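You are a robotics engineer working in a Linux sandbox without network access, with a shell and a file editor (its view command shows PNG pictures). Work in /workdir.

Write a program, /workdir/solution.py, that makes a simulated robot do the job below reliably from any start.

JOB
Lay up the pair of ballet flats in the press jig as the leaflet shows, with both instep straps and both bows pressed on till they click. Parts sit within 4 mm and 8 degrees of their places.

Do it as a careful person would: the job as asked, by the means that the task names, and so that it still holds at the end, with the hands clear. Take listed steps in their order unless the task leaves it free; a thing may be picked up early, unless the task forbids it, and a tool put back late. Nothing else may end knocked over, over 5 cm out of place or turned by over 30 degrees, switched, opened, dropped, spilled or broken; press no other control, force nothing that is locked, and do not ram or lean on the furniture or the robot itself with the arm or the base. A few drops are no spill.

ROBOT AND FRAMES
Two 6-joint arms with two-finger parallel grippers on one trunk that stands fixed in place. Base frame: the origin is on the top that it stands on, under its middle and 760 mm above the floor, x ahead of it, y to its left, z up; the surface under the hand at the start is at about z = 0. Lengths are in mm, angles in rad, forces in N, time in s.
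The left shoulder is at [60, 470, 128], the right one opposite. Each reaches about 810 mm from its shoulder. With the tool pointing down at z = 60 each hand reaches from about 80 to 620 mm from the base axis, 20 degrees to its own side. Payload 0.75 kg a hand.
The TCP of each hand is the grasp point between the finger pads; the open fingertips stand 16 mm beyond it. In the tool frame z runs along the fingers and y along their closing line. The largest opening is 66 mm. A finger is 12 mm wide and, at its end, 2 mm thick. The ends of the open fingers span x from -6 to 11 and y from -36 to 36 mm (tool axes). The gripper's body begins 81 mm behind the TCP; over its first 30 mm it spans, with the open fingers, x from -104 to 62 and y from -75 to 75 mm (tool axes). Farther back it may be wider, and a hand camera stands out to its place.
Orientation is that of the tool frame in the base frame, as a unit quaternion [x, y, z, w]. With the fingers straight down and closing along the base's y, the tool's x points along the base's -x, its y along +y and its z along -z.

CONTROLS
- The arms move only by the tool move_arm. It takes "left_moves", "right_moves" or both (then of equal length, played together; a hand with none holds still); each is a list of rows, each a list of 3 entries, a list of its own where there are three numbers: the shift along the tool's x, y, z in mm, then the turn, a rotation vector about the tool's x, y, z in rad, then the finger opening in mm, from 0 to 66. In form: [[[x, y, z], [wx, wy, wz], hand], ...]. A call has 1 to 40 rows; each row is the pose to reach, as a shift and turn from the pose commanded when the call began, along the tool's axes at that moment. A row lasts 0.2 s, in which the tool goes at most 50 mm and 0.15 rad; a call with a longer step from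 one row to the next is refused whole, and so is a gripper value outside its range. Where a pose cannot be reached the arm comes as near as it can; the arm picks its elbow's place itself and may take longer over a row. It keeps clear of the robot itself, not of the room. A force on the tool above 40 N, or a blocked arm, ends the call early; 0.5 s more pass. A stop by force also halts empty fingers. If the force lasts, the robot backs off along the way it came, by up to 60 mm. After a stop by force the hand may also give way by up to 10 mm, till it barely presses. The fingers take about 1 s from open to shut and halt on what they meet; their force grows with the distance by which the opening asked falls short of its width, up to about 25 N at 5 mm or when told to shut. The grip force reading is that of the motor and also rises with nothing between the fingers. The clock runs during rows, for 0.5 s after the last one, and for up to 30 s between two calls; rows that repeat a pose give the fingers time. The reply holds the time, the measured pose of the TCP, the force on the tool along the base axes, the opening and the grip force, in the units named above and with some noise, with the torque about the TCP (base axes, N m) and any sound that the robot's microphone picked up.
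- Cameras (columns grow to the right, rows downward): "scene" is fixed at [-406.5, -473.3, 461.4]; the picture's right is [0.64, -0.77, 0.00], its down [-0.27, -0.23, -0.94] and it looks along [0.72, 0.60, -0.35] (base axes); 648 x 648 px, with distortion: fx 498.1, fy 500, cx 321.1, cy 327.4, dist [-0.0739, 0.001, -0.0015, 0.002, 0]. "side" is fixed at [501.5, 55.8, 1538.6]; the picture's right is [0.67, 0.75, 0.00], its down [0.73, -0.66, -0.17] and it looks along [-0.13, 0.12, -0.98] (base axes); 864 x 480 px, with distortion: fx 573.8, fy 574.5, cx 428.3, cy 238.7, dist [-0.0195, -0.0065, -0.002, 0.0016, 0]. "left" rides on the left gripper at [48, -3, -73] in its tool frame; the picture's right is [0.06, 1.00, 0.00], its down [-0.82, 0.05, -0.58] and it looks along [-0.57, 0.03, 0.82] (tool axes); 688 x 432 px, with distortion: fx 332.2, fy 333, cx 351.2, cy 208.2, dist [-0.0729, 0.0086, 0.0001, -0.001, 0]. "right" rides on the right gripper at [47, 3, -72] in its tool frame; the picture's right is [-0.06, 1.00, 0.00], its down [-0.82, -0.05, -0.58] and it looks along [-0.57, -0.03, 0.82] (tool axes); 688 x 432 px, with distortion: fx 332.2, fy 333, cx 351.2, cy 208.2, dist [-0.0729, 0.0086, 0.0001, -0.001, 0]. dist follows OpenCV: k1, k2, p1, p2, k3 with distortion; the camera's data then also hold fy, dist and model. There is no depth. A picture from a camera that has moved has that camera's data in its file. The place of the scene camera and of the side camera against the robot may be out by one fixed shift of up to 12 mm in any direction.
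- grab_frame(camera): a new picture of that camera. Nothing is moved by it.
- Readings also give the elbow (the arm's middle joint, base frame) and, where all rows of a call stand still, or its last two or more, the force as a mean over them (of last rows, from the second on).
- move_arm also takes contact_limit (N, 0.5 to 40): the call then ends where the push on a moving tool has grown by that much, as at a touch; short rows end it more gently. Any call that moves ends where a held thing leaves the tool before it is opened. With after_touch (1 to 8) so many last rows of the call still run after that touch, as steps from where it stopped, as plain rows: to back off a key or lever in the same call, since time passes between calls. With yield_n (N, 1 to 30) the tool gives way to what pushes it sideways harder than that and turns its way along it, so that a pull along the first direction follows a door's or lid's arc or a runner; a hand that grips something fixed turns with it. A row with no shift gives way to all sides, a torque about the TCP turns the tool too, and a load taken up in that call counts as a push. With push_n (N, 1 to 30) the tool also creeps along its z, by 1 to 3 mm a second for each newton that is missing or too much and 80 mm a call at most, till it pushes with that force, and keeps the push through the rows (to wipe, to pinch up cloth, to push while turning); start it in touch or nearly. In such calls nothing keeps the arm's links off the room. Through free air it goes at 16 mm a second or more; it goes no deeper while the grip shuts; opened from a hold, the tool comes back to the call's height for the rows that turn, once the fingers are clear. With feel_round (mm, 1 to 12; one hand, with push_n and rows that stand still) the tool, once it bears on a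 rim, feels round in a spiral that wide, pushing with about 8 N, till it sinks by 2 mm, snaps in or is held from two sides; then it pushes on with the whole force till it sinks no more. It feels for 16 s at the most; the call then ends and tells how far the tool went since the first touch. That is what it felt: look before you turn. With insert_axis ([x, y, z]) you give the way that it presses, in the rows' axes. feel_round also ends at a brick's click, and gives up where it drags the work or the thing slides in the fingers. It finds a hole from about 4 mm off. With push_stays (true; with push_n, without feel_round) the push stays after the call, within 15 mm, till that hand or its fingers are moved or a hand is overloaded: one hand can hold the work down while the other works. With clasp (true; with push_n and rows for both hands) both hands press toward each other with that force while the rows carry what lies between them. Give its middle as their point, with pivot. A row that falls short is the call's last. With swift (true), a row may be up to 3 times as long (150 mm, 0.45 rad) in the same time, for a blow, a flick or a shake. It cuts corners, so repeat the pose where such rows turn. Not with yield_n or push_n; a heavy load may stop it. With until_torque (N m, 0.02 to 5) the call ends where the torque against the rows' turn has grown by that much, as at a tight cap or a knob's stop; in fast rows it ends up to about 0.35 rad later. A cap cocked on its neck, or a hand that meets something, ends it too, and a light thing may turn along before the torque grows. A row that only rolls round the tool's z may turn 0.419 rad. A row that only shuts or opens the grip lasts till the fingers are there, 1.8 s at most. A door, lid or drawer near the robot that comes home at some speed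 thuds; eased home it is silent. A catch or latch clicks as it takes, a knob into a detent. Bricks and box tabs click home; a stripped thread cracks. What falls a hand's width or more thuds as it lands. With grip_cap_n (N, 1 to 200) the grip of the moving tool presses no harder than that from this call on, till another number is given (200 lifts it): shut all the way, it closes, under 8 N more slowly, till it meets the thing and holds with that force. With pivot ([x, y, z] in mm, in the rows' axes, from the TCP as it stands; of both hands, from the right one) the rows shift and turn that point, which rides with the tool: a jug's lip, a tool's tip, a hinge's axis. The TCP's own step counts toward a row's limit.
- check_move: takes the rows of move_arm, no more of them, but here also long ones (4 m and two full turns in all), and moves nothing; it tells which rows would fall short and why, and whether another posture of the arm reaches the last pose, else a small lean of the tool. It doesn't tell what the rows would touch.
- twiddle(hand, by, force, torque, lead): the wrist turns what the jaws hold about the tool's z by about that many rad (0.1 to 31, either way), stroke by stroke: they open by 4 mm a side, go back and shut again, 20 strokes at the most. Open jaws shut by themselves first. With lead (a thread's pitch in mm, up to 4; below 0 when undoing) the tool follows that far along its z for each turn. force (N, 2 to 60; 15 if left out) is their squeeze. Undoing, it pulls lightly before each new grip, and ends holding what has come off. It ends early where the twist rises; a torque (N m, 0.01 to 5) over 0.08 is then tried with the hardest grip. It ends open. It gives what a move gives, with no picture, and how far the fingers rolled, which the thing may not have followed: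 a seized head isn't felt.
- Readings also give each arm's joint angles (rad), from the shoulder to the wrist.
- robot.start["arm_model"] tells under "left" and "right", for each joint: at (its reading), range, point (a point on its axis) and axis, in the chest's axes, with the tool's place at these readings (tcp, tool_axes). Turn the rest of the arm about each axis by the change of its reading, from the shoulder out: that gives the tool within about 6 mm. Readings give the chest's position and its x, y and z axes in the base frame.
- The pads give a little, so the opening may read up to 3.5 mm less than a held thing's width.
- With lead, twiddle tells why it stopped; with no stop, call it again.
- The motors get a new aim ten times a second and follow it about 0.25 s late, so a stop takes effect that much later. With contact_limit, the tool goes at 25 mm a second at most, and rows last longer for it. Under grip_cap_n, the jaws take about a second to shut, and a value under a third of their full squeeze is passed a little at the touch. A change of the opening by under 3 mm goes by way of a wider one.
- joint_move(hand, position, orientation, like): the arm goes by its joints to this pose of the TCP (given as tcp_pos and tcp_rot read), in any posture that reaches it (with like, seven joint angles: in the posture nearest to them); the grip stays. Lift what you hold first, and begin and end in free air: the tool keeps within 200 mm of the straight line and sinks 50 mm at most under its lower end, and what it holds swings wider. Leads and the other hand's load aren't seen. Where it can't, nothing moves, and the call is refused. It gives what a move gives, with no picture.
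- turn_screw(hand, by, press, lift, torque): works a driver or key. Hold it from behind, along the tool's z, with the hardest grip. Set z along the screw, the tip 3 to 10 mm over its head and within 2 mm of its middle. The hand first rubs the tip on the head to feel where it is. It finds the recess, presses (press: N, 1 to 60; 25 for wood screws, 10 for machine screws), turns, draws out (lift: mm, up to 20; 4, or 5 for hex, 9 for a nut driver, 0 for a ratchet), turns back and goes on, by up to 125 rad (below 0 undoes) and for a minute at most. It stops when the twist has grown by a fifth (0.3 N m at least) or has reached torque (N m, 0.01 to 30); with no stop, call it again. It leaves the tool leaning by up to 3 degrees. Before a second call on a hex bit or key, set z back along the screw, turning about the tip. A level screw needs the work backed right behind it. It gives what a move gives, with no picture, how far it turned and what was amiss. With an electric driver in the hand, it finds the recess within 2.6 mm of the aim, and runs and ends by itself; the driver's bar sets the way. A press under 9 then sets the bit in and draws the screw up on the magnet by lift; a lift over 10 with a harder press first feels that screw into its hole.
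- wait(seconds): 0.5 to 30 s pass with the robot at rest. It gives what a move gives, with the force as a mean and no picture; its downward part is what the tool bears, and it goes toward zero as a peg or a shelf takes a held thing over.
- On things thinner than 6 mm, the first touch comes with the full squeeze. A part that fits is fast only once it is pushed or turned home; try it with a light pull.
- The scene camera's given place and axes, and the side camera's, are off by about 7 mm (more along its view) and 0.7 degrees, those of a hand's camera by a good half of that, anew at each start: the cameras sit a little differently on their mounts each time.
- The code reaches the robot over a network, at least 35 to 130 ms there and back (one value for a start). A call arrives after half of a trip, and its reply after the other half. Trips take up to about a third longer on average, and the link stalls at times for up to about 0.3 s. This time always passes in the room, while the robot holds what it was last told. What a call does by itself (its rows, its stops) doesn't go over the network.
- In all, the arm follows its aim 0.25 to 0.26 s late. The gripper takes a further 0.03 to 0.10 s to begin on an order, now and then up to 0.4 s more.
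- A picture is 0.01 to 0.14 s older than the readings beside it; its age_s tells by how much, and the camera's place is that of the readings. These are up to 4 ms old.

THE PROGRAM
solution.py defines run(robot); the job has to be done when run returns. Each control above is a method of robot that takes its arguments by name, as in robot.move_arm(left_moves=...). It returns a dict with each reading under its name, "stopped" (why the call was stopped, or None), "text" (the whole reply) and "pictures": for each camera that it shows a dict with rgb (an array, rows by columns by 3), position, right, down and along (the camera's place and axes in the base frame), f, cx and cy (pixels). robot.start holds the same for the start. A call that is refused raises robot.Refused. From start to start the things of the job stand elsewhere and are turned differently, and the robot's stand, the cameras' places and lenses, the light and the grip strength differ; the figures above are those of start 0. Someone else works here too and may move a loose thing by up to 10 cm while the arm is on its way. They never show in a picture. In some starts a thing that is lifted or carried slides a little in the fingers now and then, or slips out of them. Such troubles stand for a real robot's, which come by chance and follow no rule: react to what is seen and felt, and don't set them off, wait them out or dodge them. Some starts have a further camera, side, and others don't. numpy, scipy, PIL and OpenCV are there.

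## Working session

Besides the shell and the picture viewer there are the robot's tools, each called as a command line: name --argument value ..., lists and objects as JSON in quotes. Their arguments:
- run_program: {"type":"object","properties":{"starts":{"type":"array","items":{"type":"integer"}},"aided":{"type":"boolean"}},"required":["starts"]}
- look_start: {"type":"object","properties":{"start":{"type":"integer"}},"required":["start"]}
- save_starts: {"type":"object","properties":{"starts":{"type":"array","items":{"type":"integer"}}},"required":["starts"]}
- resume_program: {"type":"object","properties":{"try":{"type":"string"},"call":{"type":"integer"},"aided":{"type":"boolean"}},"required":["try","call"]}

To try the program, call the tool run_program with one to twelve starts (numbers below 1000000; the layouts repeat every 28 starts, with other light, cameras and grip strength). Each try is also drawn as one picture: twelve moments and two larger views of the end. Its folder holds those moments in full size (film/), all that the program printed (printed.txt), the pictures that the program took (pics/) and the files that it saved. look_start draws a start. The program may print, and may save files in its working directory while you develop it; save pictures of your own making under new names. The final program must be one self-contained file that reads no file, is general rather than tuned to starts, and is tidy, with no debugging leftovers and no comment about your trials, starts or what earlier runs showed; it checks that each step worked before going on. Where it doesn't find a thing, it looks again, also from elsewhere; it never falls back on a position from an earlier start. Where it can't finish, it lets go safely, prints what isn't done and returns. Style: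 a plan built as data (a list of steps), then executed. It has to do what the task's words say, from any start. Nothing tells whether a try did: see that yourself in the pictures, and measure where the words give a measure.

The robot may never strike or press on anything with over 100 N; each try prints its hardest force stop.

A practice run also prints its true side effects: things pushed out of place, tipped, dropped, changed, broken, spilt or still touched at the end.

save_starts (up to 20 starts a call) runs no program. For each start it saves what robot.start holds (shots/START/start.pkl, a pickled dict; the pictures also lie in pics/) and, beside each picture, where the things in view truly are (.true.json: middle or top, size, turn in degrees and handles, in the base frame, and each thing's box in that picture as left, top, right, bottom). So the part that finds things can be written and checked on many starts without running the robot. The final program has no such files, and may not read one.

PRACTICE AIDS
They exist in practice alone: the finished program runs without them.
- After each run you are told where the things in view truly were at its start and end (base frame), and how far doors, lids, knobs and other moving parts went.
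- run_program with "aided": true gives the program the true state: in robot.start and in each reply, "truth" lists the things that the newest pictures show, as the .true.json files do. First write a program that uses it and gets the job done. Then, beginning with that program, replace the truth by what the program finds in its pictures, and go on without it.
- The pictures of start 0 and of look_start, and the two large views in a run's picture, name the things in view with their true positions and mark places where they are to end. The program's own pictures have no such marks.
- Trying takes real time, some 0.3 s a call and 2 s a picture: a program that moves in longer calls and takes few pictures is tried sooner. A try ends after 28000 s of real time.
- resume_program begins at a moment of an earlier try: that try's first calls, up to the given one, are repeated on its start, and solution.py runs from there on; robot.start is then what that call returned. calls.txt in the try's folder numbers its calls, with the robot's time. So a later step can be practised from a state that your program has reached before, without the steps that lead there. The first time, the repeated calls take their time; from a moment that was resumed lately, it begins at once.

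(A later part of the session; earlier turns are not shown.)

```bash
cd /workdir; cat src/e_picture.py src/f_world.py
```

```text
# ---------------------------------------------------------------- pictures and their edges

# The outline of the finger on the tool's +y side as its camera sees it, with the gripper shut, and what it hides.
FINGER_OUTLINE = np.array([(-25.9, 6.65, -50), (-2.04, -0.13, 15.23), (7.99, 0.17, 16.18), (16.46, 22.22, -29)])
FINGER_COVER = (np.vstack([(-29.6, 7.7, -60), FINGER_OUTLINE[1:], (-26, 60, -50)]),
                np.array([(24.7, 5, -45.3), (24.7, 120, -45.3), (-26, 120, -56), (-26, 6, -56)]))


def finger_points(points, opening):
    points = points + [0, opening / 2, 0]
    return points, points * [1, -1, 1]


class Picture:
    """A hand camera's picture, balanced so that the bench is a plain grey."""

    def __init__(self, data, cast=None):
        self.matrix = np.array([[data["f"], 0, data["cx"]], [0, data.get("fy", data["f"]), data["cy"]], [0, 0, 1]])
        self.dist = np.array(data.get("dist", np.zeros(5)), float)
        self.focal = data["f"]
        axes = Rotation.from_matrix(np.array([data["right"], data["down"], data["along"]]).T)
        self.given_pose = pose(data["position"], axes.as_matrix())
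        self.size = np.array(data["rgb"].shape[1::-1])
        self.bench = self.bench_colour(data["rgb"])
        cast = self.bench if cast is None else cast
        self.rgb = np.asarray(data["rgb"], np.float32) * np.float32(cast.mean() / cast)
        self.clear = np.ones(self.rgb.shape[:2], np.uint8)

    @staticmethod
    def bench_colour(rgb):
        pixels = rgb[:rgb.shape[0] * 2 // 3:4, ::4].reshape(-1, 3).astype(float)
        plain = (np.abs(tint(pixels)) < 0.22).all(1) & (pixels.min(1) > 70) & (pixels.max(1) < 250)
        return np.median(pixels[plain], 0) if plain.sum() > 50 else np.full(3, 150.0)

    def hide_fingers(self, mount, opening):
        for corners in FINGER_COVER:
            border = np.linspace(corners, np.roll(corners, -1, 0), 12, axis=1).reshape(-1, 3)
            for points in finger_points(border, opening):
                cv2.fillPoly(self.clear, [self.pixels(carry(inv(mount), points)).round().astype(np.int32)], 0)
        self.clear = cv2.erode(self.clear, np.ones((7, 7)), borderValue=0)

    def pixels(self, points):
        """Where points, given in the camera's frame, show."""
        depth = np.maximum(points[..., 2], 1e-3)
        x, y = np.clip(points[..., 0] / depth, -1.6, 1.6), np.clip(points[..., 1] / depth, -1.6, 1.6)
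        k1, k2, p1, p2, k3 = self.dist.tolist()
        (fx, _, cx), (_, fy, cy), _ = self.matrix.tolist()
        r2 = x * x + y * y
        radial = 1 + r2 * (k1 + r2 * (k2 + r2 * k3)) + 2 * (p1 * y + p2 * x)
        return np.stack([(x * radial + p2 * r2) * fx + cx, (y * radial + p1 * r2) * fy + cy], -1)

    def rays(self, pixels):
        xy = cv2.undistortPoints(np.asarray(pixels, float).reshape(-1, 1, 2), self.matrix, self.dist)[:, 0]
        return np.c_[xy, np.ones(len(xy))]

    def sample(self, layer, points, method=cv2.INTER_NEAREST):
        """The values of a layer of the picture at these points; 0 outside of it."""
        shape = points.shape[:-1]
        if not points.size:
            return np.zeros(shape + layer.shape[2:], layer.dtype)
        uv = self.pixels(points).astype(np.float32).reshape(shape[0], -1, 2)
        return cv2.remap(layer, uv, None, method).reshape(shape + layer.shape[2:])

    def shows(self, points):
        return self.sample(self.clear, points) > 0

    def colours(self, points):
        return self.sample(self.rgb, points, cv2.INTER_LINEAR)

    def layer(self, material):
        """From 0 to 1: how much each pixel looks like the material."""
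        number, rgb = MATERIAL_NUMBER[material], cv2.blur(self.rgb, (2, 2))
        levels = np.linspace(-1.5, 1.5, 301)
        table = np.float32(likeness(np.stack(np.meshgrid(levels, levels), -1), number, 0.45))
        alike = cv2.remap(table, (tint(rgb) + 1.5) * 100, None, cv2.INTER_NEAREST)
        brightness, slack = MATERIALS[material][3:]
        off = (np.log((rgb[..., 0] + rgb[..., 1] + rgb[..., 2] + 24) / float(self.bench.sum() + 24)) - brightness) / slack
        return np.minimum(1.6 * alike * np.exp(-0.125 * (off * off) ** 2), 1) * self.clear


def tint(rgb):
    """Red and blue against green, as logarithms: nearly the same in light and shade."""
    return np.log((rgb[..., ::2] + 8) / (rgb[..., 1:2] + 8))


def likeness(tints, materials, slack=1.0):
    """From 0 to 1: how well tints fit the materials with these numbers."""
    centre, spread = MATERIAL_TABLE[materials, :2], slack * MATERIAL_TABLE[materials, 2:3]
    hue = unit(centre)
    off = tints - centre
    along = (off * hue).sum(-1, keepdims=True)
    looser = spread + 0.3 * slack * np.linalg.norm(centre, axis=-1, keepdims=True)
    return np.exp(-0.5 * ((((off - along * hue) / spread) ** 2).sum(-1) + ((along / looser) ** 2)[..., 0]))


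def cast_rays(pieces, rays):
    """The depth and the material that each ray meets first among meshes, each given with its points in view."""
    depth, material = np.full(len(rays), np.inf), np.full(len(rays), MATERIAL_NUMBER["bench"])
    for mesh, points in pieces:
        xy = points[:, :2] / np.maximum(points[:, 2:], 1e-3)
        near = np.flatnonzero(((rays[:, :2] >= xy.min(0)) & (rays[:, :2] <= xy.max(0))).all(1))
        if not len(near):
            continue
        a, b, c = points[mesh.faces].transpose(1, 0, 2)
        sides = np.stack([np.cross(a, b), np.cross(b, c), np.cross(c, a)])
        volume = (sides[0] * c).sum(1)
        shares = np.float32(rays[near]) @ np.float32(sides * np.sign(volume)[:, None]).transpose(0, 2, 1)
        ray, face = np.nonzero(shares.min(0) > 0)
        reach = np.abs(volume[face]) / shares[:, ray, face].sum(0)
        order = np.argsort(-reach)
        order = order[reach[order] < depth[near[ray[order]]]]
        depth[near[ray[order]]] = reach[order]
        material[near[ray[order]]] = np.where(volume[face[order]] < 0, MATERIAL_NUMBER[mesh.material], MATERIAL_NUMBER[mesh.back])
    return depth, material


def pieces_of(meshes, T):
    return [(mesh, carry(T, mesh.points)) for mesh in meshes]


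class Marks:
    """Points on a thing's outlines, in its own frame, with the materials inside and outside of each."""

    def __init__(self, points, tangents, inner, outer):
        self.points, self.tangents, self.inner, self.outer = points, tangents, inner, outer

    @classmethod
    def in_sight(cls, picture, meshes, T, others, most=260):
        """The marks of meshes at the pose T in the camera's frame that neither they nor the other pieces hide."""
        own, rows = pieces_of(meshes, T), []
        for mesh, points in own:
            a, b, c = points[mesh.faces].transpose(1, 0, 2)
            facing = ((np.cross(a, b) * c).sum(1) < 0)[mesh.edge_faces]
            outline = (facing[:, 0] != facing[:, 1]) | (mesh.edge_faces[:, 0] == mesh.edge_faces[:, 1])
            edges = outline & (points[mesh.edges][..., 2] > 10).all(1)
            rows.append(points[np.c_[mesh.edges, mesh.edge_third][edges]])
        start, end, third = np.vstack(rows).transpose(1, 0, 2)
        lengths = np.linalg.norm(end / end[:, 2:] - start / start[:, 2:], axis=1) * picture.focal
        total = np.r_[0, np.cumsum(np.minimum(lengths, 600))]
        stations = np.arange(1.0, total[-1], np.clip(total[-1] / most, 2.5, 8))
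        k = np.searchsorted(total, stations, side="right") - 1
        points = start[k] + ((stations - total[k]) / np.diff(total)[k])[:, None] * (end - start)[k]
        shown = picture.shows(points)
        points, k = points[shown], k[shown]
        tangents = unit(end - start)[k]
        tangents *= np.where((np.cross(points, tangents) * third[k]).sum(1) > 0, -1, 1)[:, None]
        rays, normals = rays_and_normals(points, tangents)
        depth, material = cast_rays(own + others, np.vstack([rays + normals * k / picture.focal for k in (-0.05, -1.5, 1.5)]))
        depth, material = depth.reshape(3, -1), material.reshape(3, -1)
        keep = (depth[0] > points[:, 2] - 2.0) & (material[1] != material[2])
        keep &= np.isin(material[1], [MATERIAL_NUMBER[mesh.material] for mesh in meshes])
        keep &= (material[2] != MATERIAL_NUMBER["lining"]) | (material[1] == MATERIAL_NUMBER["piping"])
        return cls(carry(inv(T), points[keep]), tangents[keep] @ T[:3, :3], material[1, keep], material[2, keep])

    @classmethod
    def of_fingers(cls, opening):
        shares = (np.linspace(0.1, 0.97, 30), np.linspace(0.15, 0.85, 8), np.linspace(0.03, 0.75, 24))
        sides = np.diff(FINGER_OUTLINE, axis=0)
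        points = np.vstack([corner + share[:, None] * side for corner, side, share in zip(FINGER_OUTLINE, sides, shares)])
        tangents = np.repeat(unit(sides), [len(share) for share in shares], axis=0)
        count = 2 * len(points)
        return cls(np.vstack(finger_points(points, opening)), np.vstack([-tangents, tangents * [1, -1, 1]]),
                   np.full(count, MATERIAL_NUMBER["finger"]), np.full(count, MATERIAL_NUMBER["bench"]))

    def slopes(self, picture, T):
        """By how many pixels each mark moves outwards for a step of the thing in its own frame."""
        points = carry(T, self.points)
        _, normals = rays_and_normals(points, self.tangents @ T[:3, :3].T)
        pull = np.c_[normals[:, :2], -(normals * points).sum(1) / points[:, 2]] * picture.focal / points[:, 2:] @ T[:3, :3]
        return np.c_[pull, np.cross(self.points, pull)]

    def strengths(self, picture, T, reach):
        """How much each pixel across the marks looks like their edge, and where exactly such an edge would lie."""
        rays, normals = rays_and_normals(carry(T, self.points), self.tangents @ T[:3, :3].T)
        along = np.c_[-normals[:, 1], normals[:, 0], normals[:, 2]] / picture.focal
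        line = rays[:, None] + normals[:, None] * np.arange(-reach - 3, reach + 4)[None, :, None] / picture.focal
        profile = sum(picture.colours(line + along[:, None] * k) for k in (-1.2, 0, 1.2)) / 3
        slope = (profile[:, 2:] - profile[:, :-2]) / 2
        size, tints = np.linalg.norm(slope, axis=2), tint(profile)
        fit = (0.15 + likeness(tints[:, 1:-5], self.inner[:, None])) * (0.4 + likeness(tints[:, 5:-1], self.outer[:, None])) / 1.61
        brighter = (MATERIAL_TABLE[self.outer, 3] - MATERIAL_TABLE[self.inner, 3])[:, None]
        fit *= np.where((np.abs(brighter) > 0.3) & (slope[:, 2:-2].sum(2) * brighter < 0), 0.15, 1.0)
        low, middle, high = size[:, 1:-3], size[:, 2:-2], size[:, 3:-1]
        fit *= (middle >= low) & (middle > high) & (middle > 2.5) & picture.shows(line[:, 3:-3])
        offsets = np.arange(-reach, reach + 1) + 0.5 * (low - high) / np.minimum(low - 2 * middle + high, -1e-6)
        return np.minimum(fit * middle / (middle + 12) / 0.35, 1.5), offsets

    def edges(self, picture, T, reach):
        """For each mark how many pixels outwards its likeliest edge lies, and a weight from 0 to 1."""
        strength, offsets = self.strengths(picture, T, reach)
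        best = (strength * np.exp(-0.5 * (np.arange(-reach, reach + 1) / (0.8 * reach)) ** 2)).argmax(1)
        index = np.arange(len(best))
        weight = np.minimum(strength[index, best], 1)
        return np.where(weight > 0, offsets[index, best], 0), weight


def rays_and_normals(points, tangents):
    return points / points[:, 2:], np.c_[unit(np.cross(points, tangents)[:, :2]), np.zeros(len(points))]


def settle_on_edges(slopes, offsets, weights, prior, before, softness):
    """The step that lays marks on their edges, given the step already taken from a prior; and the marks' weights."""
    step = np.zeros(6)
    for _ in range(4):
        robust = weights / (1 + ((offsets - slopes @ step) / softness) ** 2) ** 2
        step = np.linalg.solve(slopes.T @ (slopes * robust[:, None]) + prior, slopes.T @ (robust * offsets) - prior @ before)
        softness = max(0.8 * softness, 1.0)
    return step, robust


def fit_mount(views, mount):
    """Where the camera truly sits in the tool's frame, from pictures of the fingers at several openings."""
    T, first = inv(mount), mount
    prior = np.diag(np.repeat([5.0, 0.012], 3) ** -2.0) * 0.2
    for reach in (40, 25, 12, 6, 3, 3):
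        parts = [(marks.slopes(picture, T), *marks.edges(picture, T, reach)) for picture, marks in views]
        slopes, offsets, weights = (np.concatenate(part) for part in zip(*parts))
        step, robust = settle_on_edges(slopes, offsets, weights, prior, pose_step(first @ T), reach)
        T = T @ step_pose(step)
    return inv(T), np.mean(robust > 0.2)


class Fit:
    """A thing's pose in a picture, found by its edges near an expected pose that has the given covariance."""

    def __init__(self, picture, meshes, expected, covariance, others, dice):
        self.pose, self.quality, self.count = expected, 0.0, 0
        prior = np.linalg.inv(covariance)
        marks = Marks.in_sight(picture, meshes, expected, others)
        if len(marks.points) < 12:
            return
        slopes = marks.slopes(picture, expected)
        doubt = np.sqrt(np.percentile(((slopes @ covariance) * slopes).sum(1), 90))
        if doubt > 1.0:
            self.pose = expected @ step_pose(self.search(picture, marks, slopes, covariance, doubt, dice))
        for reach, anew in ((4, doubt > 1.0), (3, doubt > 4.0), (2, False)):
            if anew:
                marks = Marks.in_sight(picture, meshes, self.pose, others)
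                if len(marks.points) < 12:
                    return
            slopes, (offsets, weights) = marks.slopes(picture, self.pose), marks.edges(picture, self.pose, reach)
            step, robust = settle_on_edges(slopes, offsets, weights, prior, pose_step(inv(expected) @ self.pose), 0.6 * reach)
            self.pose = self.pose @ step_pose(step)
        left = offsets - slopes @ step
        self.marks, self.count = marks, len(left)
        self.quality = np.mean(np.minimum(weights / 0.4, 1) * np.exp(-0.5 * (left / 0.9) ** 2))
        self.information = slopes.T @ (slopes * robust[:, None])
        self.pull = slopes.T @ (robust * left)

    def search(self, picture, marks, slopes, covariance, doubt, dice):
        """The best of many steps, drawn ever closer round the best ones so far."""
        reach = int(min(3 * doubt + 3, 60))
        strength = np.float32(marks.strengths(picture, self.pose, reach)[0])
        every = max(len(slopes) // 120, 1)
        strength, scaled = strength[::every], slopes[::every] @ np.linalg.cholesky(covariance)
        rows, best, blur = np.arange(len(scaled)), np.zeros((1, 6)), max(doubt / 3, 1.0)
        for turn in range(4 + int(np.log2(blur) * 2)):
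            layer = gaussian_filter1d(maximum_filter1d(strength, 2 * int(blur / 2) + 1, axis=1), blur, axis=1, mode="constant")
            layer /= np.percentile(layer.max(1), 75) + 1e-6
            shape = np.linalg.inv(np.eye(6) + (turn > 0) * scaled.T @ scaled / len(scaled) / blur ** 2 / 2)
            tries = best[dice.integers(len(best), size=900)] + dice.normal(size=(900, 6)) @ np.linalg.cholesky(shape).T
            tries[:len(best)] = best
            place = np.clip(np.rint(tries @ scaled.T).astype(int) + reach, 0, 2 * reach)
            score = layer[rows, place].mean(1) - 0.004 * (tries ** 2).sum(1)
            best, blur = tries[np.argsort(-score)[:max(40 >> turn, 6)]], max(0.65 * blur, 0.8)
        return np.linalg.cholesky(covariance) @ best[0]


# ---------------------------------------------------------------- what is known of the arms and the things

def spread(across, up, tilt, turn):
    return np.array([across, across, up, tilt, tilt, turn])


# An arm's errors: its joints' zeros, its stand, its flange, and a part that wanders with the posture.
ARM_SPREAD = np.r_[0.04, 0.015, 0.015, 0.04, 0.04, 0.04, spread(6, 6, 0.006, 0.006), spread(0.6, 0.6, 0.004, 0.004),
                   spread(0.4, 0.4, 0.002, 0.002)]
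ARM_SLOT = {hand: slice(24 * k, 24 * k + 24) for k, hand in enumerate(HANDS)}


class Thing:
    """A rigid thing with its pose: in the base frame, or in the tool's frame of the hand that holds it."""

    def __init__(self, kind, side, T):
        self.kind, self.side, self.pose = kind, side, T
        self.holder, self.laid, self.quality = None, False, 0.0

    @property
    def meshes(self):
        return meshes_of(self.kind, self.side)

    @property
    def points(self):
        return points_of(self.kind, self.side)


class World:
    """One Kalman filter over the errors of both arms and the poses of all things."""

    def __init__(self):
        self.errors = {hand: np.zeros(24) for hand in HANDS}
        self.mounts, self.postures, self.things = {}, {}, []
        self.covariance = np.diag(np.tile(ARM_SPREAD, 2) ** 2)

    @contextlib.contextmanager
    def supposing(self):
        """What is added or taken in within this block is undone after it."""
        things, covariance = list(self.things), self.covariance.copy()
        errors, poses = {hand: self.errors[hand].copy() for hand in HANDS}, [thing.pose for thing in things]
        postures = dict(self.postures)
        yield
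        self.things, self.covariance, self.errors, self.postures = things, covariance, errors, postures
        for thing, T in zip(things, poses):
            thing.pose = T

    def start_anew(self):
        """Forgets the things, and keeps the arms' errors as a good guess only."""
        self.things = []
        self.covariance = 3 * self.covariance[:48, :48] + 0.01 * np.diag(np.tile(ARM_SPREAD, 2) ** 2)

    def stand_and_flange(self, hand):
        errors, at = self.errors[hand], pose(shoulder(hand))
        return at @ step_pose(errors[6:12]) @ inv(at), step_pose(errors[12:18] + errors[18:])

    def tool(self, hand, q):
        """Where the tool truly is at these joint readings."""
        stand, flange = self.stand_and_flange(hand)
        return stand @ forward(hand, q + self.errors[hand][:6]) @ flange

    def joints(self, hand, T):
        """The joint readings at which the tool truly is at T; None where there are none."""
        stand, flange = self.stand_and_flange(hand)
        q = inverse(hand, inv(stand) @ T @ inv(flange))
        return None if q is None else q - self.errors[hand][:6]

    def slot(self, thing):
        first = 48 + 6 * self.things.index(thing)
        return slice(first, first + 6)

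    def add(self, thing, doubt):
        self.things.append(thing)
        self.covariance = np.pad(self.covariance, (0, 6))
        self.loosen(thing, doubt)

    def forget(self, thing):
        slot = self.slot(thing)
        self.covariance = np.delete(np.delete(self.covariance, slot, 0), slot, 1)
        self.things.remove(thing)

    def loosen(self, thing, doubt):
        self.covariance[self.slot(thing), self.slot(thing)] += np.diag(doubt ** 2)

    def wander(self, hand, q):
        """In a new posture, part of what the last pictures told about the tool's place no longer holds."""
        keep, self.postures[hand] = np.exp(-1.5 * np.linalg.norm(q - self.postures.get(hand, q))), q
        slot = slice(ARM_SLOT[hand].stop - 6, ARM_SLOT[hand].stop)
        self.errors[hand][18:] *= keep
        self.covariance[slot] *= keep
        self.covariance[:, slot] *= keep
        self.covariance[slot, slot] += np.diag(ARM_SPREAD[18:] ** 2 * (1 - keep ** 2))

    def tool_slopes(self, hand, q):
        slopes = np.zeros((6, len(self.covariance)))
        slopes[:, ARM_SLOT[hand]] = np.hstack([jacobian(hand, q + self.errors[hand][:6]),
                                               adjoint(inv(self.tool(hand, q)) @ pose(shoulder(hand))), np.eye(6), np.eye(6)])
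        return slopes

    def in_tool(self, hand, q, thing):
        """A thing's pose in the tool's frame, and how its step there hangs on the filter's state."""
        T = thing.pose if thing.holder else inv(self.tool(hand, q)) @ thing.pose
        slopes = np.zeros((6, len(self.covariance))) if thing.holder else -adjoint(inv(T)) @ self.tool_slopes(hand, q)
        slopes[:, self.slot(thing)] += np.eye(6)
        return T, slopes

    def change_frame(self, thing, T, slopes, holder):
        change = np.eye(len(self.covariance))
        change[self.slot(thing)] = slopes
        self.covariance = change @ self.covariance @ change.T
        thing.pose, thing.holder = T, holder

    def take(self, hand, q, thing):
        self.change_frame(thing, *self.in_tool(hand, q, thing), hand)

    def leave(self, hand, q, thing):
        slopes = adjoint(inv(thing.pose)) @ self.tool_slopes(hand, q)
        slopes[:, self.slot(thing)] += np.eye(6)
        self.change_frame(thing, self.tool(hand, q) @ thing.pose, slopes, None)

    def update(self, slopes, information, pull):
        """Takes in a measurement of slopes @ state, given as its information matrix and that times its innovation."""
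        linked = self.covariance @ slopes.T
        gain = linked @ np.linalg.inv(np.eye(len(pull)) + information @ slopes @ linked)
        state = gain @ pull
        self.covariance -= gain @ information @ linked.T
        self.covariance = (self.covariance + self.covariance.T) / 2
        for hand in HANDS:
            self.errors[hand] += state[ARM_SLOT[hand]]
        for thing, step in zip(self.things, state[48:].reshape(-1, 6)):
            thing.pose = thing.pose @ step_pose(step)

    def pin(self, thing, T, doubt):
        """Takes in that a thing's pose is T."""
        slopes = np.zeros((6, len(self.covariance)))
        slopes[:, self.slot(thing)] = np.eye(6)
        self.update(slopes, np.diag(doubt ** -2.0), pose_step(inv(thing.pose) @ T) / doubt ** 2)
```

```bash
cd /workdir; cat src/g_sight.py src/h_finding.py
```

```text
# ---------------------------------------------------------------- following things in a picture

class Sight:
    """One picture of a hand's camera, with the joint readings and the opening at which it was taken."""

    def __init__(self, world, hand, q, picture, opening, dice):
        self.world, self.hand, self.q, self.picture, self.dice = world, hand, q, picture, dice
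        picture.hide_fingers(world.mounts[hand], opening)

    @property
    def camera(self):
        return self.world.tool(self.hand, self.q) @ self.world.mounts[self.hand]

    def expected(self, thing):
        return inv(self.world.mounts[self.hand] if thing.holder else self.camera) @ thing.pose

    def share_shown(self, thing):
        points = probes_of("leaflet")[0][0] if thing.kind == "leaflet" else thing.points
        return self.picture.shows(carry(self.expected(thing), points)).mean()

    def size_shown(self, thing):
        return self.share_shown(thing) * np.ptp(thing.points[:, :2], axis=0).sum() / np.linalg.norm(self.expected(thing)[:3, 3])

    def cover(self, thing):
        """The pixels on which a thing should show, with a small margin."""
        mask = np.zeros_like(self.picture.clear)
        points = carry(self.expected(thing), thing.points)
        if thing.kind == "leaflet":
            points = np.linspace(points[:4], np.roll(points[:4], 1, 0), 20).reshape(-1, 3)
        points = points[points[:, 2] > 10]
        if len(points) > 2:
            cv2.fillConvexPoly(mask, cv2.convexHull(np.int32(self.picture.pixels(points).round())), 1)
        return cv2.dilate(mask, np.ones((5, 5)))

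    def others(self, thing):
        """The pieces of the other things that may lie before or behind this one."""
        def box(points):
            xy = points[:, :2] / np.maximum(points[:, 2:], 1e-3)
            return xy.min(0), xy.max(0)

        low, high = box(carry(self.expected(thing), thing.points))
        pieces = []
        for other in self.world.things:
            if other is not thing and other.holder in (None, self.hand):
                T = self.expected(other)
                points = carry(T, other.points)
                start, end = box(points)
                if points[:, 2].max() > 10 and (start < high + 0.05).all() and (end > low - 0.05).all():
                    pieces += pieces_of(other.meshes, T)
        return pieces

    def fit(self, thing, extra=np.zeros(6)):
        self.world.wander(self.hand, self.q)
        _, slopes = self.world.in_tool(self.hand, self.q, thing)
        expected = self.expected(thing)
        covariance = slopes @ self.world.covariance @ slopes.T + np.diag(extra ** 2) + self.floor(thing, expected)
        fit = Fit(self.picture, thing.meshes, expected, covariance, self.others(thing), self.dice)
        step = pose_step(inv(expected) @ fit.pose)
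        fit.surprise = step @ np.linalg.solve(covariance, step)
        return fit

    @staticmethod
    def floor(thing, T):
        """The covariance that no number of marks brings down, since shapes and edges are only known so well."""
        size = np.ptp(thing.points[:, :2], axis=0)
        ray = inv(T)[:3, 3]
        distance = np.linalg.norm(ray)
        blur = 0.1 + 0.0006 * distance
        floor = np.diag(np.r_[[blur] * 3, 3 * blur / size[1], 3 * blur / size[0], 1.5 * blur / size.max()] ** 2)
        floor[:3, :3] += np.outer(ray, ray) * (2 * blur / size.mean()) ** 2
        return floor

    def take_in(self, thing, fit):
        _, slopes = self.world.in_tool(self.hand, self.q, thing)
        pull = fit.information @ pose_step(inv(self.expected(thing)) @ fit.pose) + fit.pull
        damping = np.linalg.inv(np.eye(6) + fit.information @ self.floor(thing, fit.pose))
        self.world.update(slopes, damping @ fit.information, damping @ pull)

    def follow(self, thing, extra=None):
        """Looks for a thing where it is expected, or that much farther off, and takes in what is seen."""
        fit = self.fit(thing) if extra is None else self.fit(thing, extra)
        if fit.quality < 0.75 * LOOKS[thing.kind].quality or fit.surprise > 30:
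            return False
        if extra is not None:
            self.world.loosen(thing, extra)
        self.take_in(thing, fit)
        return True

    def follow_all(self, most=6):
        """Follows the loose things that show largest."""
        things = [thing for thing in self.world.things if not thing.holder and not thing.laid and thing.kind != "leaflet"]
        things = sorted((thing for thing in things if self.share_shown(thing) > 0.3), key=self.size_shown, reverse=True)
        return [thing for thing in things[:most] if self.follow(thing)]


# ---------------------------------------------------------------- finding things in a picture

# For each kind: the material that betrays it, the height at which it is kept, the share of its edges that shows in a
# true fit, the turns (degrees) that its colour alone cannot tell apart, and the kinds that show the same colour.
Looks = collections.namedtuple("Looks", "material height quality turns alike")
LOOKS = {
    "insole": Looks("insole", PEDESTAL_TOP, 0.78, (0, 180), ()),
    "upper": Looks("pink", 0, 0.58, (0, 180), ()),
    "sole": Looks("sole", 0, 0.70, (0, 180), ("tray",)),
    "jig": Looks("rubber", 0, 0.62, (0, 180), ()),
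    "leaflet": Looks("pink", 0, 0.65, (0,), ("upper",)),
    "tray": Looks("wood", 0, 0.65, (0,), ("sole",)),
    "heel": Looks("heel", 0, 0.78, (0, 60, 120, 180, 240, 300), ("upper",)),
    "cushion": Looks("cushion", PEDESTAL_TOP, 0.78, (0, 90), ()),
    "gel": Looks("gel", PEDESTAL_TOP, 0.70, (0, 45, 90, 135), ()),
    "shank": Looks("steel", PEDESTAL_TOP, 0.78, (0,), ("jig",)),
    "strap": Looks("pink", 0, 0.72, (0,), ("upper",)),
    "bow": Looks("gold", 0, 0.60, (0, 30, 60, 90, 120, 150), ("upper", "strap")),
}
LARGE_KINDS = ("insole", "upper", "sole", "jig", "leaflet", "tray")


def on_work_area(points):
    x, y = points[..., 0], np.abs(points[..., 1])
    from_shoulder = np.hypot(x - shoulder("left")[0], y - shoulder("left")[1])
    return (x > -90) & (from_shoulder < 670) & (from_shoulder > 95) & (np.hypot(x, y) > 55)


@functools.lru_cache(None)
def probes_of(kind):
    """Points that show the kind's material, and points round them that do not, each with the side it is seen from."""
    if kind == "leaflet":
        inside = on_leaflet([(u + du, v + dv) for u, v in LEAFLET_SHOES for du, dv in ((0, 0), (2, 3), (-2, -3))])
        outside = on_leaflet([(u, v) for u in (-160, -50, -10, 30, 60, 141, 170) for v in (25, 50, 75, 100)])
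        return [(points, np.tile([-1.0, 0, 0.6], (len(points), 1))) for points in (inside, outside)]
    meshes = [mesh for mesh in meshes_of(kind) if mesh.material == LOOKS[kind].material]
    corners = np.vstack([mesh.points[mesh.faces] for mesh in meshes])
    normals = np.cross(corners[:, 1] - corners[:, 0], corners[:, 2] - corners[:, 0])
    area = np.linalg.norm(normals, axis=1) * (unit(normals)[:, 2] > -0.3)
    dice = np.random.default_rng(0)
    face = np.searchsorted(np.cumsum(area), (np.arange(60) + 0.5) / 60 * area.sum())
    inside = (dice.dirichlet(np.ones(3), 60)[..., None] * corners[face]).sum(1), unit(normals[face])
    plan = np.zeros((300, 300), np.uint8)
    for triangle in corners:
        cv2.fillConvexPoly(plan, np.int32(triangle[:, :2].round() + 150), 1)
    margin = int(np.clip(np.sqrt(plan.sum()) / 10, 3, 7))
    plan = cv2.dilate(plan, cv2.getStructuringElement(cv2.MORPH_ELLIPSE, (2 * margin + 1,) * 2))
    border = np.vstack(cv2.findContours(plan, cv2.RETR_EXTERNAL, cv2.CHAIN_APPROX_NONE)[0])[:, 0] - 150.0
    border = border[np.linspace(0, len(border), 36, endpoint=False).astype(int)]
    points = corners.reshape(-1, 3)
    distance = np.linalg.norm(border[:, None] - points[:, :2], axis=2)
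    nearby = distance < distance.min(1, keepdims=True) + 5
    outward = ring(unit(grown(border, -1) - border), 0)
    outside = np.vstack([ring(border, np.where(nearby, points[:, 2], np.inf).min(1)),
                         ring(border, np.where(nearby, points[:, 2], 0).max(1))])
    return inside, (outside, np.vstack([outward, -outward]) + [0, 0, 0.2])


def colour_scores(picture, layer, camera, kind, places, height):
    """For places (x, y, turn): how much more the kind's material shows on the thing than round it."""
    c, s, zero = np.cos(places[:, 2]), np.sin(places[:, 2]), np.zeros(len(places))
    turns = np.stack([c, -s, zero, s, c, zero, zero, zero, zero + 1], 1).reshape(-1, 3, 3)
    offsets = ring(places[:, :2], height) - camera[:3, 3]
    to_camera = np.float32(turns.transpose(0, 2, 1) @ camera[:3, :3])
    eyes = np.float32(-(offsets[:, None] @ turns))
    means, shares = [], []
    for points, normals in probes_of(kind):
        rays = np.float32(points) - eyes
        facing = (rays * np.float32(normals)).sum(2) < 0
        value, shown = np.moveaxis(picture.sample(layer, rays @ to_camera), 2, 0) * facing
        means.append(value.sum(1) / (shown.sum(1) + 1))
        shares.append(shown.sum(1) / (facing.sum(1) + 1e-6))
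    return (means[0] - means[1]) * np.minimum(np.minimum(*shares) / 0.75, 1) ** 0.7


def colour_places(sight, kind, height, within):
    """Poses at which the colours of the picture would fit a thing of this kind, each with its score."""
    picture, camera, dice, looks = sight.picture, sight.camera, sight.dice, LOOKS[kind]
    layer = picture.layer(looks.material)
    for thing in sight.world.things:
        if thing.kind in (kind, "leaflet") + looks.alike and thing.holder in (None, sight.hand):
            layer[sight.cover(thing) > 0] = 0
    count, labels, boxes, _ = cv2.connectedComponentsWithStats(np.uint8(layer > 0.5))
    layer, anchors, found = np.dstack([layer, np.float32(picture.clear)]), probes_of(kind)[0][0], []
    breadth = np.ptp(anchors[:, :2], axis=0)
    for label in 1 + np.argsort(-boxes[1:, cv2.CC_STAT_AREA])[:12]:
        if boxes[label, cv2.CC_STAT_AREA] < 8:
            break
        pixels = np.argwhere(labels == label)[:, ::-1]
        rays = picture.rays(pixels[dice.integers(len(pixels), size=600)]) @ camera[:3, :3].T
        anchor, turn = anchors[dice.integers(len(anchors), size=600)], dice.uniform(-np.pi, np.pi, 600)
        depth = (height + anchor[:, 2] - camera[2, 3]) / np.minimum(rays[:, 2], -1e-3)
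        if kind != "leaflet" and len(pixels) * (np.median(depth) / picture.focal) ** 2 < 0.06 * breadth.prod():
            continue
        spot = (camera[:3, 3] + rays * depth[:, None]) @ [1, 1j, 0] - anchor @ [1, 1j, 0] * np.exp(1j * turn)
        places = np.c_[spot.real, spot.imag, turn]
        places = places[within(places)]
        if len(places) < 20:
            continue
        jitter = np.array([0.12 * breadth.min() + 1] * 2 + [0.15])
        for _ in range(4):
            scores = colour_scores(picture, layer, camera, kind, places, height)
            best = np.argsort(-scores)[:16]
            top, score = places[best], scores[best[0]]
            if score < 0.15:
                break
            places, jitter = np.vstack([top, np.repeat(top, 14, 0) + dice.normal(size=(224, 3)) * jitter]), 0.55 * jitter
        if score > 0.35:
            found.append((score, flat(top[0, 0], top[0, 1], height, top[0, 2])))
    return found


def take_in_all(sights, thing, doubt):
    """Adds a thing and fits it in each of the sights; returns the mean quality of these fits."""
    sights[0].world.add(thing, doubt)
    qualities, weights = [], []
    for sight in sights:
        fit = sight.fit(thing)
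        if fit.quality > 0.4 and fit.surprise < 30:
            sight.take_in(thing, fit)
        elif not qualities:
            return 0.0
        qualities.append(fit.quality * (fit.surprise < 30))
        weights.append(fit.count)
    return np.average(qualities, weights=weights) if sum(weights) > (60 if thing.kind in LARGE_KINDS else 14) else 0.0


def best_variant(sights, first, kind, T, doubt):
    """Of the ways in which a thing could lie at T, the one that fits best in the first sight and two good others."""
    stand_in = Thing(kind, 1, T)
    others = sorted((sight for sight in sights if sight is not first and sight.share_shown(stand_in) > 0.45),
                    key=lambda sight: -sight.size_shown(stand_in))
    chosen, tries = [first] + others[:2], []
    for side in (1, -1) if kind in HANDED else (1,):
        for turn in LOOKS[kind].turns:
            start = T @ flat(0, 0, 0, np.radians(turn))
            with first.world.supposing():
                thing = Thing(kind, side, start)
                quality = take_in_all(chosen, thing, doubt)
            tries.append((quality, side, thing.pose @ pose((0, 0, start[2, 3] - thing.pose[2, 3])), chosen))
    return max(tries, key=lambda entry: entry[0])


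def discover(sights, kind, within=on_work_area, astray=False):
    """Adds the things of this kind that the sights show and the world does not know yet; returns them."""
    world, large, height = sights[0].world, kind in LARGE_KINDS, 6.0 if astray else LOOKS[kind].height
    doubt = spread(8 if large else 4, 8 if astray else 0.4, 0.08 if astray else 0.004, 0.08 if large else 0.22)
    places = sorted((entry + (sight,) for sight in sights for entry in colour_places(sight, kind, height, within)),
                    key=lambda entry: -entry[0])
    tried, new = [], []
    for _, T, sight in places[:14]:
        known = [thing.pose for thing in world.things if thing.kind == kind and not thing.holder]
        if any(gap(T, other) < (45 if large else 22) for other in known) or sum(gap(T, other) < 15 for other in tried) > 1:
            continue
        tried.append(T)
        quality, side, T, chosen = best_variant(sights, sight, kind, T, doubt)
        if quality > LOOKS[kind].quality:
            new.append(Thing(kind, side, flat(*T[:3, 3], heading(T))))
            new[-1].quality = take_in_all(chosen, new[-1], doubt)
            if kind in ("jig", "leaflet"):
                break
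    return new


def find_tray(sights, insole):
    world, T = sights[0].world, insole.pose @ flat(*-INSOLE_ON_TRAY * [1, insole.side], -PEDESTAL_TOP)
    tray = Thing("tray", 1, T)
    chosen = sorted(sights, key=lambda sight: -sight.size_shown(tray))[:3]
    if take_in_all(chosen, tray, spread(3, 0.4, 0.004, 0.02)) < LOOKS["tray"].quality:
        world.forget(tray)


def over(things, margin=0.0):
    """A test of whether points lie, in plan, within the bounds of any of these things."""
    def test(points):
        hits = np.zeros(len(points), bool)
        for thing in things:
            local = carry(inv(thing.pose), ring(points[:, :2], 0))[:, :2]
            hits |= ((local > thing.points[:, :2].min(0) - margin) & (local < thing.points[:, :2].max(0) + margin)).all(1)
        return hits
    return test


def take_stock(sights):
    """Works out the arms' errors from the large parts, then finds all things with these errors known."""
    world = sights[0].world
    for sight in sights:
        sight.follow_all()
        for kind in ("insole", "upper", "sole"):
            discover([sight], kind)
    world.start_anew()
    for insole in discover(sights, "insole"):
        find_tray(sights, insole)
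    for kind in ("upper", "sole", "jig", "leaflet"):
        discover(sights, kind)
    for sight in sights:
        sight.follow_all()
    trays = [thing for thing in world.things if thing.kind == "tray"]
    for kind in ("heel", "strap", "bow", "cushion", "gel", "shank"):
        discover(sights, kind, over(trays) if LOOKS[kind].height else on_work_area)
```

```bash
cd /workdir; cat t1.py t4.py t6.py exp_common.py exp2.py dv.py sheet.py; ls runs shots | head -100
```

```text
from dv import *
NAMES={'low heel':'heel','steel shank':'shank','forefoot cushion':'cushion','gel heel pad':'gel','instep strap':'strap','white bow':'bow'}
def truth_things(truth):
    out=[]
    for t in truth:
        n=t['name'];k=NAMES.get(n) or n.split()[-1];s=-1 if n.startswith('right') else 1
        T=flat(t['centre'][0],t['centre'][1],t['foot_top_z'][0],np.radians(t['yaw']+90))
        out.append(Thing(k,s,T))
    return out
def rd(r,h): return pose(r[h+'_tcp_pos'],Rotation.from_quat(r[h+'_tcp_rot']).as_matrix())
def prep(run):
    L=load(run)['log'];W=World();dice=np.random.default_rng(0)
    for h in HANDS:
        E=[e for e in L if e['cam']==h]
        cast=np.median([unit(Picture.bench_colour(e['pic']['rgb'])) for e in E],0)
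        for e in E: e['P']=Picture(e['pic'],cast);e['w']=e['read'][h+'_gripper_width']
        Mg=step_pose(np.mean([pose_step(inv(rd(e['read'],h))@e['P'].given_pose) for e in E],0))
        W.mounts[h],ql=fit_mount([(E[i]['P'],Marks.of_fingers(E[i]['w'])) for i in(3,7)],Mg)
        W.mq=getattr(W,'mq',[])+[round(ql,2)]
        for e in E: e['S']=Sight(W,h,inverse(h,e['P'].given_pose@inv(Mg)),e['P'],e['w'],dice)
    return L,W
def overlay(e,things=None,txt=''):
    S=e['S'];im=np.ascontiguousarray(e['pic']['rgb'][...,::-1]).copy()
    im[S.picture.clear==0]//=2
    for t in things or S.world.things:
        T=S.expected(t)
        if S.share_shown(t)==0: continue
        m=Marks.in_sight(S.picture,t.meshes,T,S.others(t))
        for u in S.picture.pixels(carry(T,m.points)): cv2.circle(im,(int(u[0]*8),int(u[1]*8)),6,(0,255,0),-1,cv2.LINE_AA,3)
    im=cv2.rotate(im,cv2.ROTATE_180);cv2.putText(im,txt,(5,20),0,0.7,(0,255,255),2);return im
if __name__=='__main__':
  for run in sys.argv[1:]:
    L,W=prep('start'+run);seen={}
    for e in L:
        for t in truth_things(e['truth'] or []): seen[t.kind,tuple(t.pose[:2,3].round(-1))]=t
    for t in seen.values(): W.add(t,spread(1,.3,.003,.01))
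    print(run,W.mq,len(W.things));t0=time.process_time()
    for i in [2,1,0,8,9,10,13,14,15,12,11,19,20,21]:
        e=L[i];S=e['S'];W.wander(e['cam'],1000);out=[]
        for t in sorted(W.things,key=lambda t:-np.ptp(t.points[:,0])*S.share_shown(t)/np.linalg.norm(S.expected(t)[:3,3])):
            if S.share_shown(t)<0.4 or S.expected(t)[2,3]>600: continue
            f=S.fit(t);ok=f.quality>GOOD_FIT and f.surprise<30
            if ok: S.take_in(t,f)
            out.append(f"{t.kind}:{f.quality:.2f}/{f.surprise:.0f}{'' if ok else '!'}")
        print(i,*out)
    print(time.process_time()-t0,[W.errors[h][:12]*np.r_[[1000]*6,1,1,1,1000,1000,1000] for h in HANDS])
    sheet([overlay(L[i],txt=str(i)) for i in(1,2,8,10,13,14,15,19,21)],3,'v/a.png',.95)
from t1 import *
stats,out=pickle.load(open('stats.pkl','rb'))
def report(W,ref):
    left=list(W.things);msg=[]
    pairs=[(T[:2,3]@[1,1j],t.pose[:2,3]@[1,1j]) for k,s,T in ref for t in left if t.kind==k and gap(t.pose,T)<45]
    a,b=np.array(pairs).T;r=((a-a.mean())*np.conj(b-b.mean())).sum();r/=abs(r);e=np.abs((b-b.mean())*r+a.mean()-a);msg.append('err %.1f/%.1f'%(np.median(e),e.max()))
    G=flat(a.mean().real,a.mean().imag,0,np.angle(r))@flat(-b.mean().real,-b.mean().imag);ref=[(k,s,inv(G)@T) for k,s,T in ref]
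    for k,s,T in ref:
        c=[t for t in left if t.kind==k and gap(t.pose,T)<30]
        if not c: msg.append(f'MISS {k}{s}');continue
        t=c[0];left.remove(t);a=wrap(heading(t.pose)-heading(T))
        if k in SAME_TURNED_ROUND: a=wrap(2*a)/2
        if (k in HANDED and t.side!=s) or abs(a)>.15: msg.append(f'WRONG {k}{s} {t.side} {a:.2f} q{t.quality:.2f}')
    return msg+[f'{t.kind}({t.pose[0,3]:.0f},{t.pose[1,3]:.0f},{np.degrees(heading(t.pose)):.0f}) q{t.quality:.2f};' for t in left]
for run in sys.argv[1:]:
    L,W=prep('start'+run);t0=time.process_time()
    order=[2,1,0,3,4,5,6,13,14,15,12,11,16,17]
    take_stock([L[i]['S'] for i in order])
    print(run,'%.1fs'%(time.process_time()-t0),*report(W,out[run]['things']),'| minq',*[f'{t.kind}:{t.quality:.2f}' for t in W.things if 0<t.quality<LOOKS[t.kind].quality+.08])
sheet([overlay(L[i],txt=str(i)) for i in(0,1,2,3,12,13,14,15,11)],3,'v/a.png',.95)
import lib
from t1 import *
import t1
old=lib.best_variant
def bv(sights,first,kind,T,doubt):
    r=old(sights,first,kind,T,doubt)
    if kind in sys.argv[2].split(','): print(len(sights),IDX[id(first)],kind,'at %.0f %.0f %.0f'%(*T[:2,3],np.degrees(heading(T))),'-> q %.2f side %d %.0f %.0f %.0f'%(r[0],r[1],*r[2][:2,3],np.degrees(heading(r[2]))),[IDX[id(s)] for s in r[3]])
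    return r
lib.best_variant=bv
L,W=prep('start'+sys.argv[1]);IDX={id(e['S']):i for i,e in enumerate(L)}
order=[2,1,0,3,4,5,6,13,14,15,12,11,16,17]
import cProfile
cProfile.run("take_stock([L[i]['S'] for i in order])",'p.prof')
print([W.errors[h][:12]*np.r_[[1000]*6,1,1,1,1000,1000,1000] for h in HANDS])
sheet([overlay(L[i],txt=str(i)) for i in(0,1,2,3,11,12,13,14,15)],3,'v/a.png',.95)

import pickle
np.set_printoptions(precision=1,suppress=True,linewidth=200)
class X:
    def __init__(s,robot,h):
        s.robot=robot;s.h=h;s.r=robot.start;s.cmd=s.q();s.w=66;s.log=[];s.pics=[]
    def q(s): return np.delete(np.array(s.r[s.h+'_joint angles']),2)
    def note(s,tag,qs=None):
        s.log.append(dict(tag=tag,cmd=s.cmd.copy(),q=s.q(),rows=qs,r={k:v for k,v in s.r.items() if k not in('pictures',)}))
        extra=[l for l in s.r['text'].split('\n') if not l.startswith(('left_','right_','chest','clock','left joints','right joints'))]
        if extra or s.r['stopped']: print(tag,s.r['stopped'],extra)
    def jm(s,T):
        q=inverse(s.h,T)
        s.r=s.robot.joint_move(hand=s.h,position=T[:3,3].tolist(),orientation=Rotation.from_matrix(T[:3,:3]).as_quat().tolist(),like=np.insert(q,2,0).tolist());s.cmd=q;s.note('jm')
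    def send(s,qs,tag='',w=None,**kw):
        if w is not None: s.w=w
        Ti=inv(forward(s.h,s.cmd));st=[pose_step(Ti@forward(s.h,q)) for q in qs]
        s.r=s.robot.move_arm(**{s.h+'_moves':[[a[:3].tolist(),a[3:].tolist(),float(s.w)] for a in st]},**kw);s.cmd=qs[-1].copy();s.note(tag,qs)
    def wait(s,t,tag='wait'): s.r=s.robot.wait(seconds=t);s.note(tag)
    def look(s,tag=''):
        r=s.robot.grab_frame(camera=s.h);s.pics.append(dict(cam=s.h,tag=tag,pic=r['pictures'][s.h],truth=r.get('truth'),read={k:v for k,v in s.r.items() if k not in('pictures','truth')}))
def down(x,y,z,yaw=0,tilt=0): return pose((x,y,z),rot_z(yaw)@rot_y(-tilt)@TOOL_DOWN)
def run(robot):
    A={h:X(robot,h) for h in HANDS}
    for h in('right','left'):
        a=A[h];s=SIDE[h]
        T=forward(h,a.cmd);T[2,3]=300
        if joint_room(inverse(h,T))>0: a.jm(T)
        for k,b in enumerate(np.radians([-105,-70,-35,0,35,70,105])*s):
            T=down(*(shoulder(h)[:2]+190*np.array([np.cos(b),np.sin(b)])),325,b,np.radians(-12))
            a.jm(T);a.look('survey')
            if k==6:
                a.send([a.cmd],w=30);a.look('w30');a.send([a.cmd],w=66)
        a.jm(down(260,470*s,300))
        for x,y,z,yaw in((230,130,200,-25),(310,190,170,-80),(270,70,150,0)):
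            a.jm(down(x,y*s,z,np.radians(yaw*s)));a.look('jig')
        a.jm(down(260,470*s,300))
    for e in A['left'].pics+A['right'].pics:
        e['pic']=dict(e['pic']);e['pic']['rgb']=cv2.imencode('.png',e['pic']['rgb'])[1]
    pickle.dump(dict(log=A['right'].pics+A['left'].pics,start={k:v for k,v in robot.start.items() if k!='pictures'}),open('log.pkl','wb'))
from lib import *
def load(run):
    L=pickle.load(open(glob.glob(f'/workdir/runs/*{run}/log.pkl')[-1],'rb'))
    for e in L['log']:
        if e['pic']['rgb'].ndim<3: e['pic']['rgb']=cv2.imdecode(e['pic']['rgb'],1)
    return L
def show(e,txt=''):
    im=cv2.rotate(np.ascontiguousarray(e['pic']['rgb'][...,::-1]),cv2.ROTATE_180);cv2.putText(im,txt,(5,20),0,0.7,(0,255,255),2);return im
import pickle,sys,cv2,numpy as np
def sheet(ims,cols,path,scale=1):
    ims=[cv2.resize(i,None,fx=scale,fy=scale,interpolation=cv2.INTER_AREA if scale<1 else cv2.INTER_CUBIC) for i in ims]
    H=max(i.shape[0] for i in ims);W=max(i.shape[1] for i in ims)
    ims=[cv2.copyMakeBorder(i,0,H-i.shape[0],0,W-i.shape[1],0) for i in ims]
    while len(ims)%cols: ims.append(ims[0]*0)
    cv2.imwrite(path,np.vstack([np.hstack(ims[i:i+cols]) for i in range(0,len(ims),cols)]))
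if __name__=='__main__':
    L=pickle.load(open(f'runs/{sys.argv[1]}/log.pkl','rb'))['log']
    idx=eval(sys.argv[2]);ims=[]
    for i in idx:
        im=cv2.rotate(np.ascontiguousarray(L[i]['pic']['rgb'][...,::-1]),cv2.ROTATE_180)
        cv2.putText(im,f"{i} {L[i]['tag']}",(5,20),0,0.6,(0,255,255),2);ims.append(im)
    sheet(ims,int(sys.argv[3]) if len(sys.argv)>3 else 2,'v/a.png',float(sys.argv[4]) if len(sys.argv)>4 else 1)
runs:
003_start0
004_start0
005_start27
006_start27
007_start26
007_start27
008_start18
008_start23
008_start25
008_start26
009_start28
009_start29
009_start30
009_start31
009_start32
009_start33
009_start34
009_start35
009_start36
009_start37

shots:
0
1
10
11
12
13
14
15
16
17
18
19
2
20
21
22
23
24
25
26
27
3
4
5
6
7
8
9
```

View /workdir/start0/pics/000_side.png

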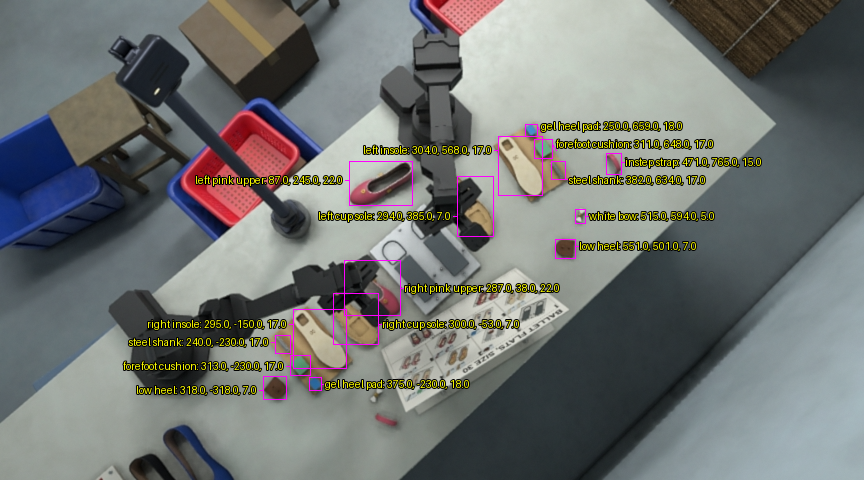

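```bash
cd /workdir; ls -la v pics runs/009_start28 runs/006_start27 runs/005_start27 shots/0| head -120; cat shots/0/*.true.json 2>/dev/null | head -50
```

```text
pics:
total 8
drwxr-xr-x 2 agent agent 4096 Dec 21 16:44 .
drwxr-xr-x 9 agent agent 4096 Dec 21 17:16 ..

runs/005_start27:
total 1104
drwxr-xr-x  2 agent agent   4096 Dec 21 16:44 .
drwxr-xr-x 22 agent agent   4096 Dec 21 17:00 ..
-rw-r--r--  1 agent agent   1455 Jan  1  1970 calls.txt
-rw-r--r--  1 agent agent 945268 Jan  1  1970 film.png
-rw-r--r--  1 agent agent 157510 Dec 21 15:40 log.pkl
-rw-r--r--  1 agent agent   2530 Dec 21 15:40 printed.txt
-rw-r--r--  1 agent agent   4871 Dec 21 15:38 solution.py

runs/006_start27:
total 1060
drwxr-xr-x  2 agent agent    4096 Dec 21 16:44 .
drwxr-xr-x 22 agent agent    4096 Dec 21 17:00 ..
-rw-r--r--  1 agent agent    3744 Jan  1  1970 calls.txt
-rw-r--r--  1 agent agent 1059427 Jan  1  1970 film.png
-rw-r--r--  1 agent agent      32 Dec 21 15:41 printed.txt
-rw-r--r--  1 agent agent    6048 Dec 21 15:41 solution.py

runs/009_start28:
total 8728
drwxr-xr-x  4 agent agent    4096 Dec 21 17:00 .
drwxr-xr-x 22 agent agent    4096 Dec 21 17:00 ..
-rw-r--r--  1 agent agent    1042 Jan  1  1970 calls.txt
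drwxr-xr-x  2 agent agent    4096 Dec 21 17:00 film
-rw-r--r--  1 agent agent  981910 Jan  1  1970 film.png
-rw-r--r--  1 agent agent 7924616 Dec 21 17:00 log.pkl
drwxr-xr-x  2 agent agent    4096 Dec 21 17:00 pics
-rw-r--r--  1 agent agent       0 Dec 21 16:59 printed.txt
-rw-r--r--  1 agent agent    6584 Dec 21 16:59 solution.py

shots/0:
total 4208
drwxr-xr-x  3 agent agent    4096 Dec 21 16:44 .
drwxr-xr-x 30 agent agent    4096 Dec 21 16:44 ..
drwxr-xr-x  2 agent agent    4096 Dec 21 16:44 pics
-rw-r--r--  1 agent agent 4292679 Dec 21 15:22 start.pkl

v:
total 33888
drwxr-xr-x 2 agent agent    4096 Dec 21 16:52 .
drwxr-xr-x 9 agent agent    4096 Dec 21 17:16 ..
-rw-r--r-- 1 agent agent 2813053 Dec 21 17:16 a.png
-rw-r--r-- 1 agent agent 3536682 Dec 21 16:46 b.png
-rw-r--r-- 1 agent agent 4255467 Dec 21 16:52 leaf.png
-rw-r--r-- 1 agent agent 4060935 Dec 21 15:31 o0.png
-rw-r--r-- 1 agent agent 4117331 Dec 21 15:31 o14.png
-rw-r--r-- 1 agent agent 3353711 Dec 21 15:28 side0.png
-rw-r--r-- 1 agent agent 3375597 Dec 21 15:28 side12.png
-rw-r--r-- 1 agent agent 3481324 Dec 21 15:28 side18.png
-rw-r--r-- 1 agent agent 2261037 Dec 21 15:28 side24.png
-rw-r--r-- 1 agent agent 3417021 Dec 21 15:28 side6.png
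```

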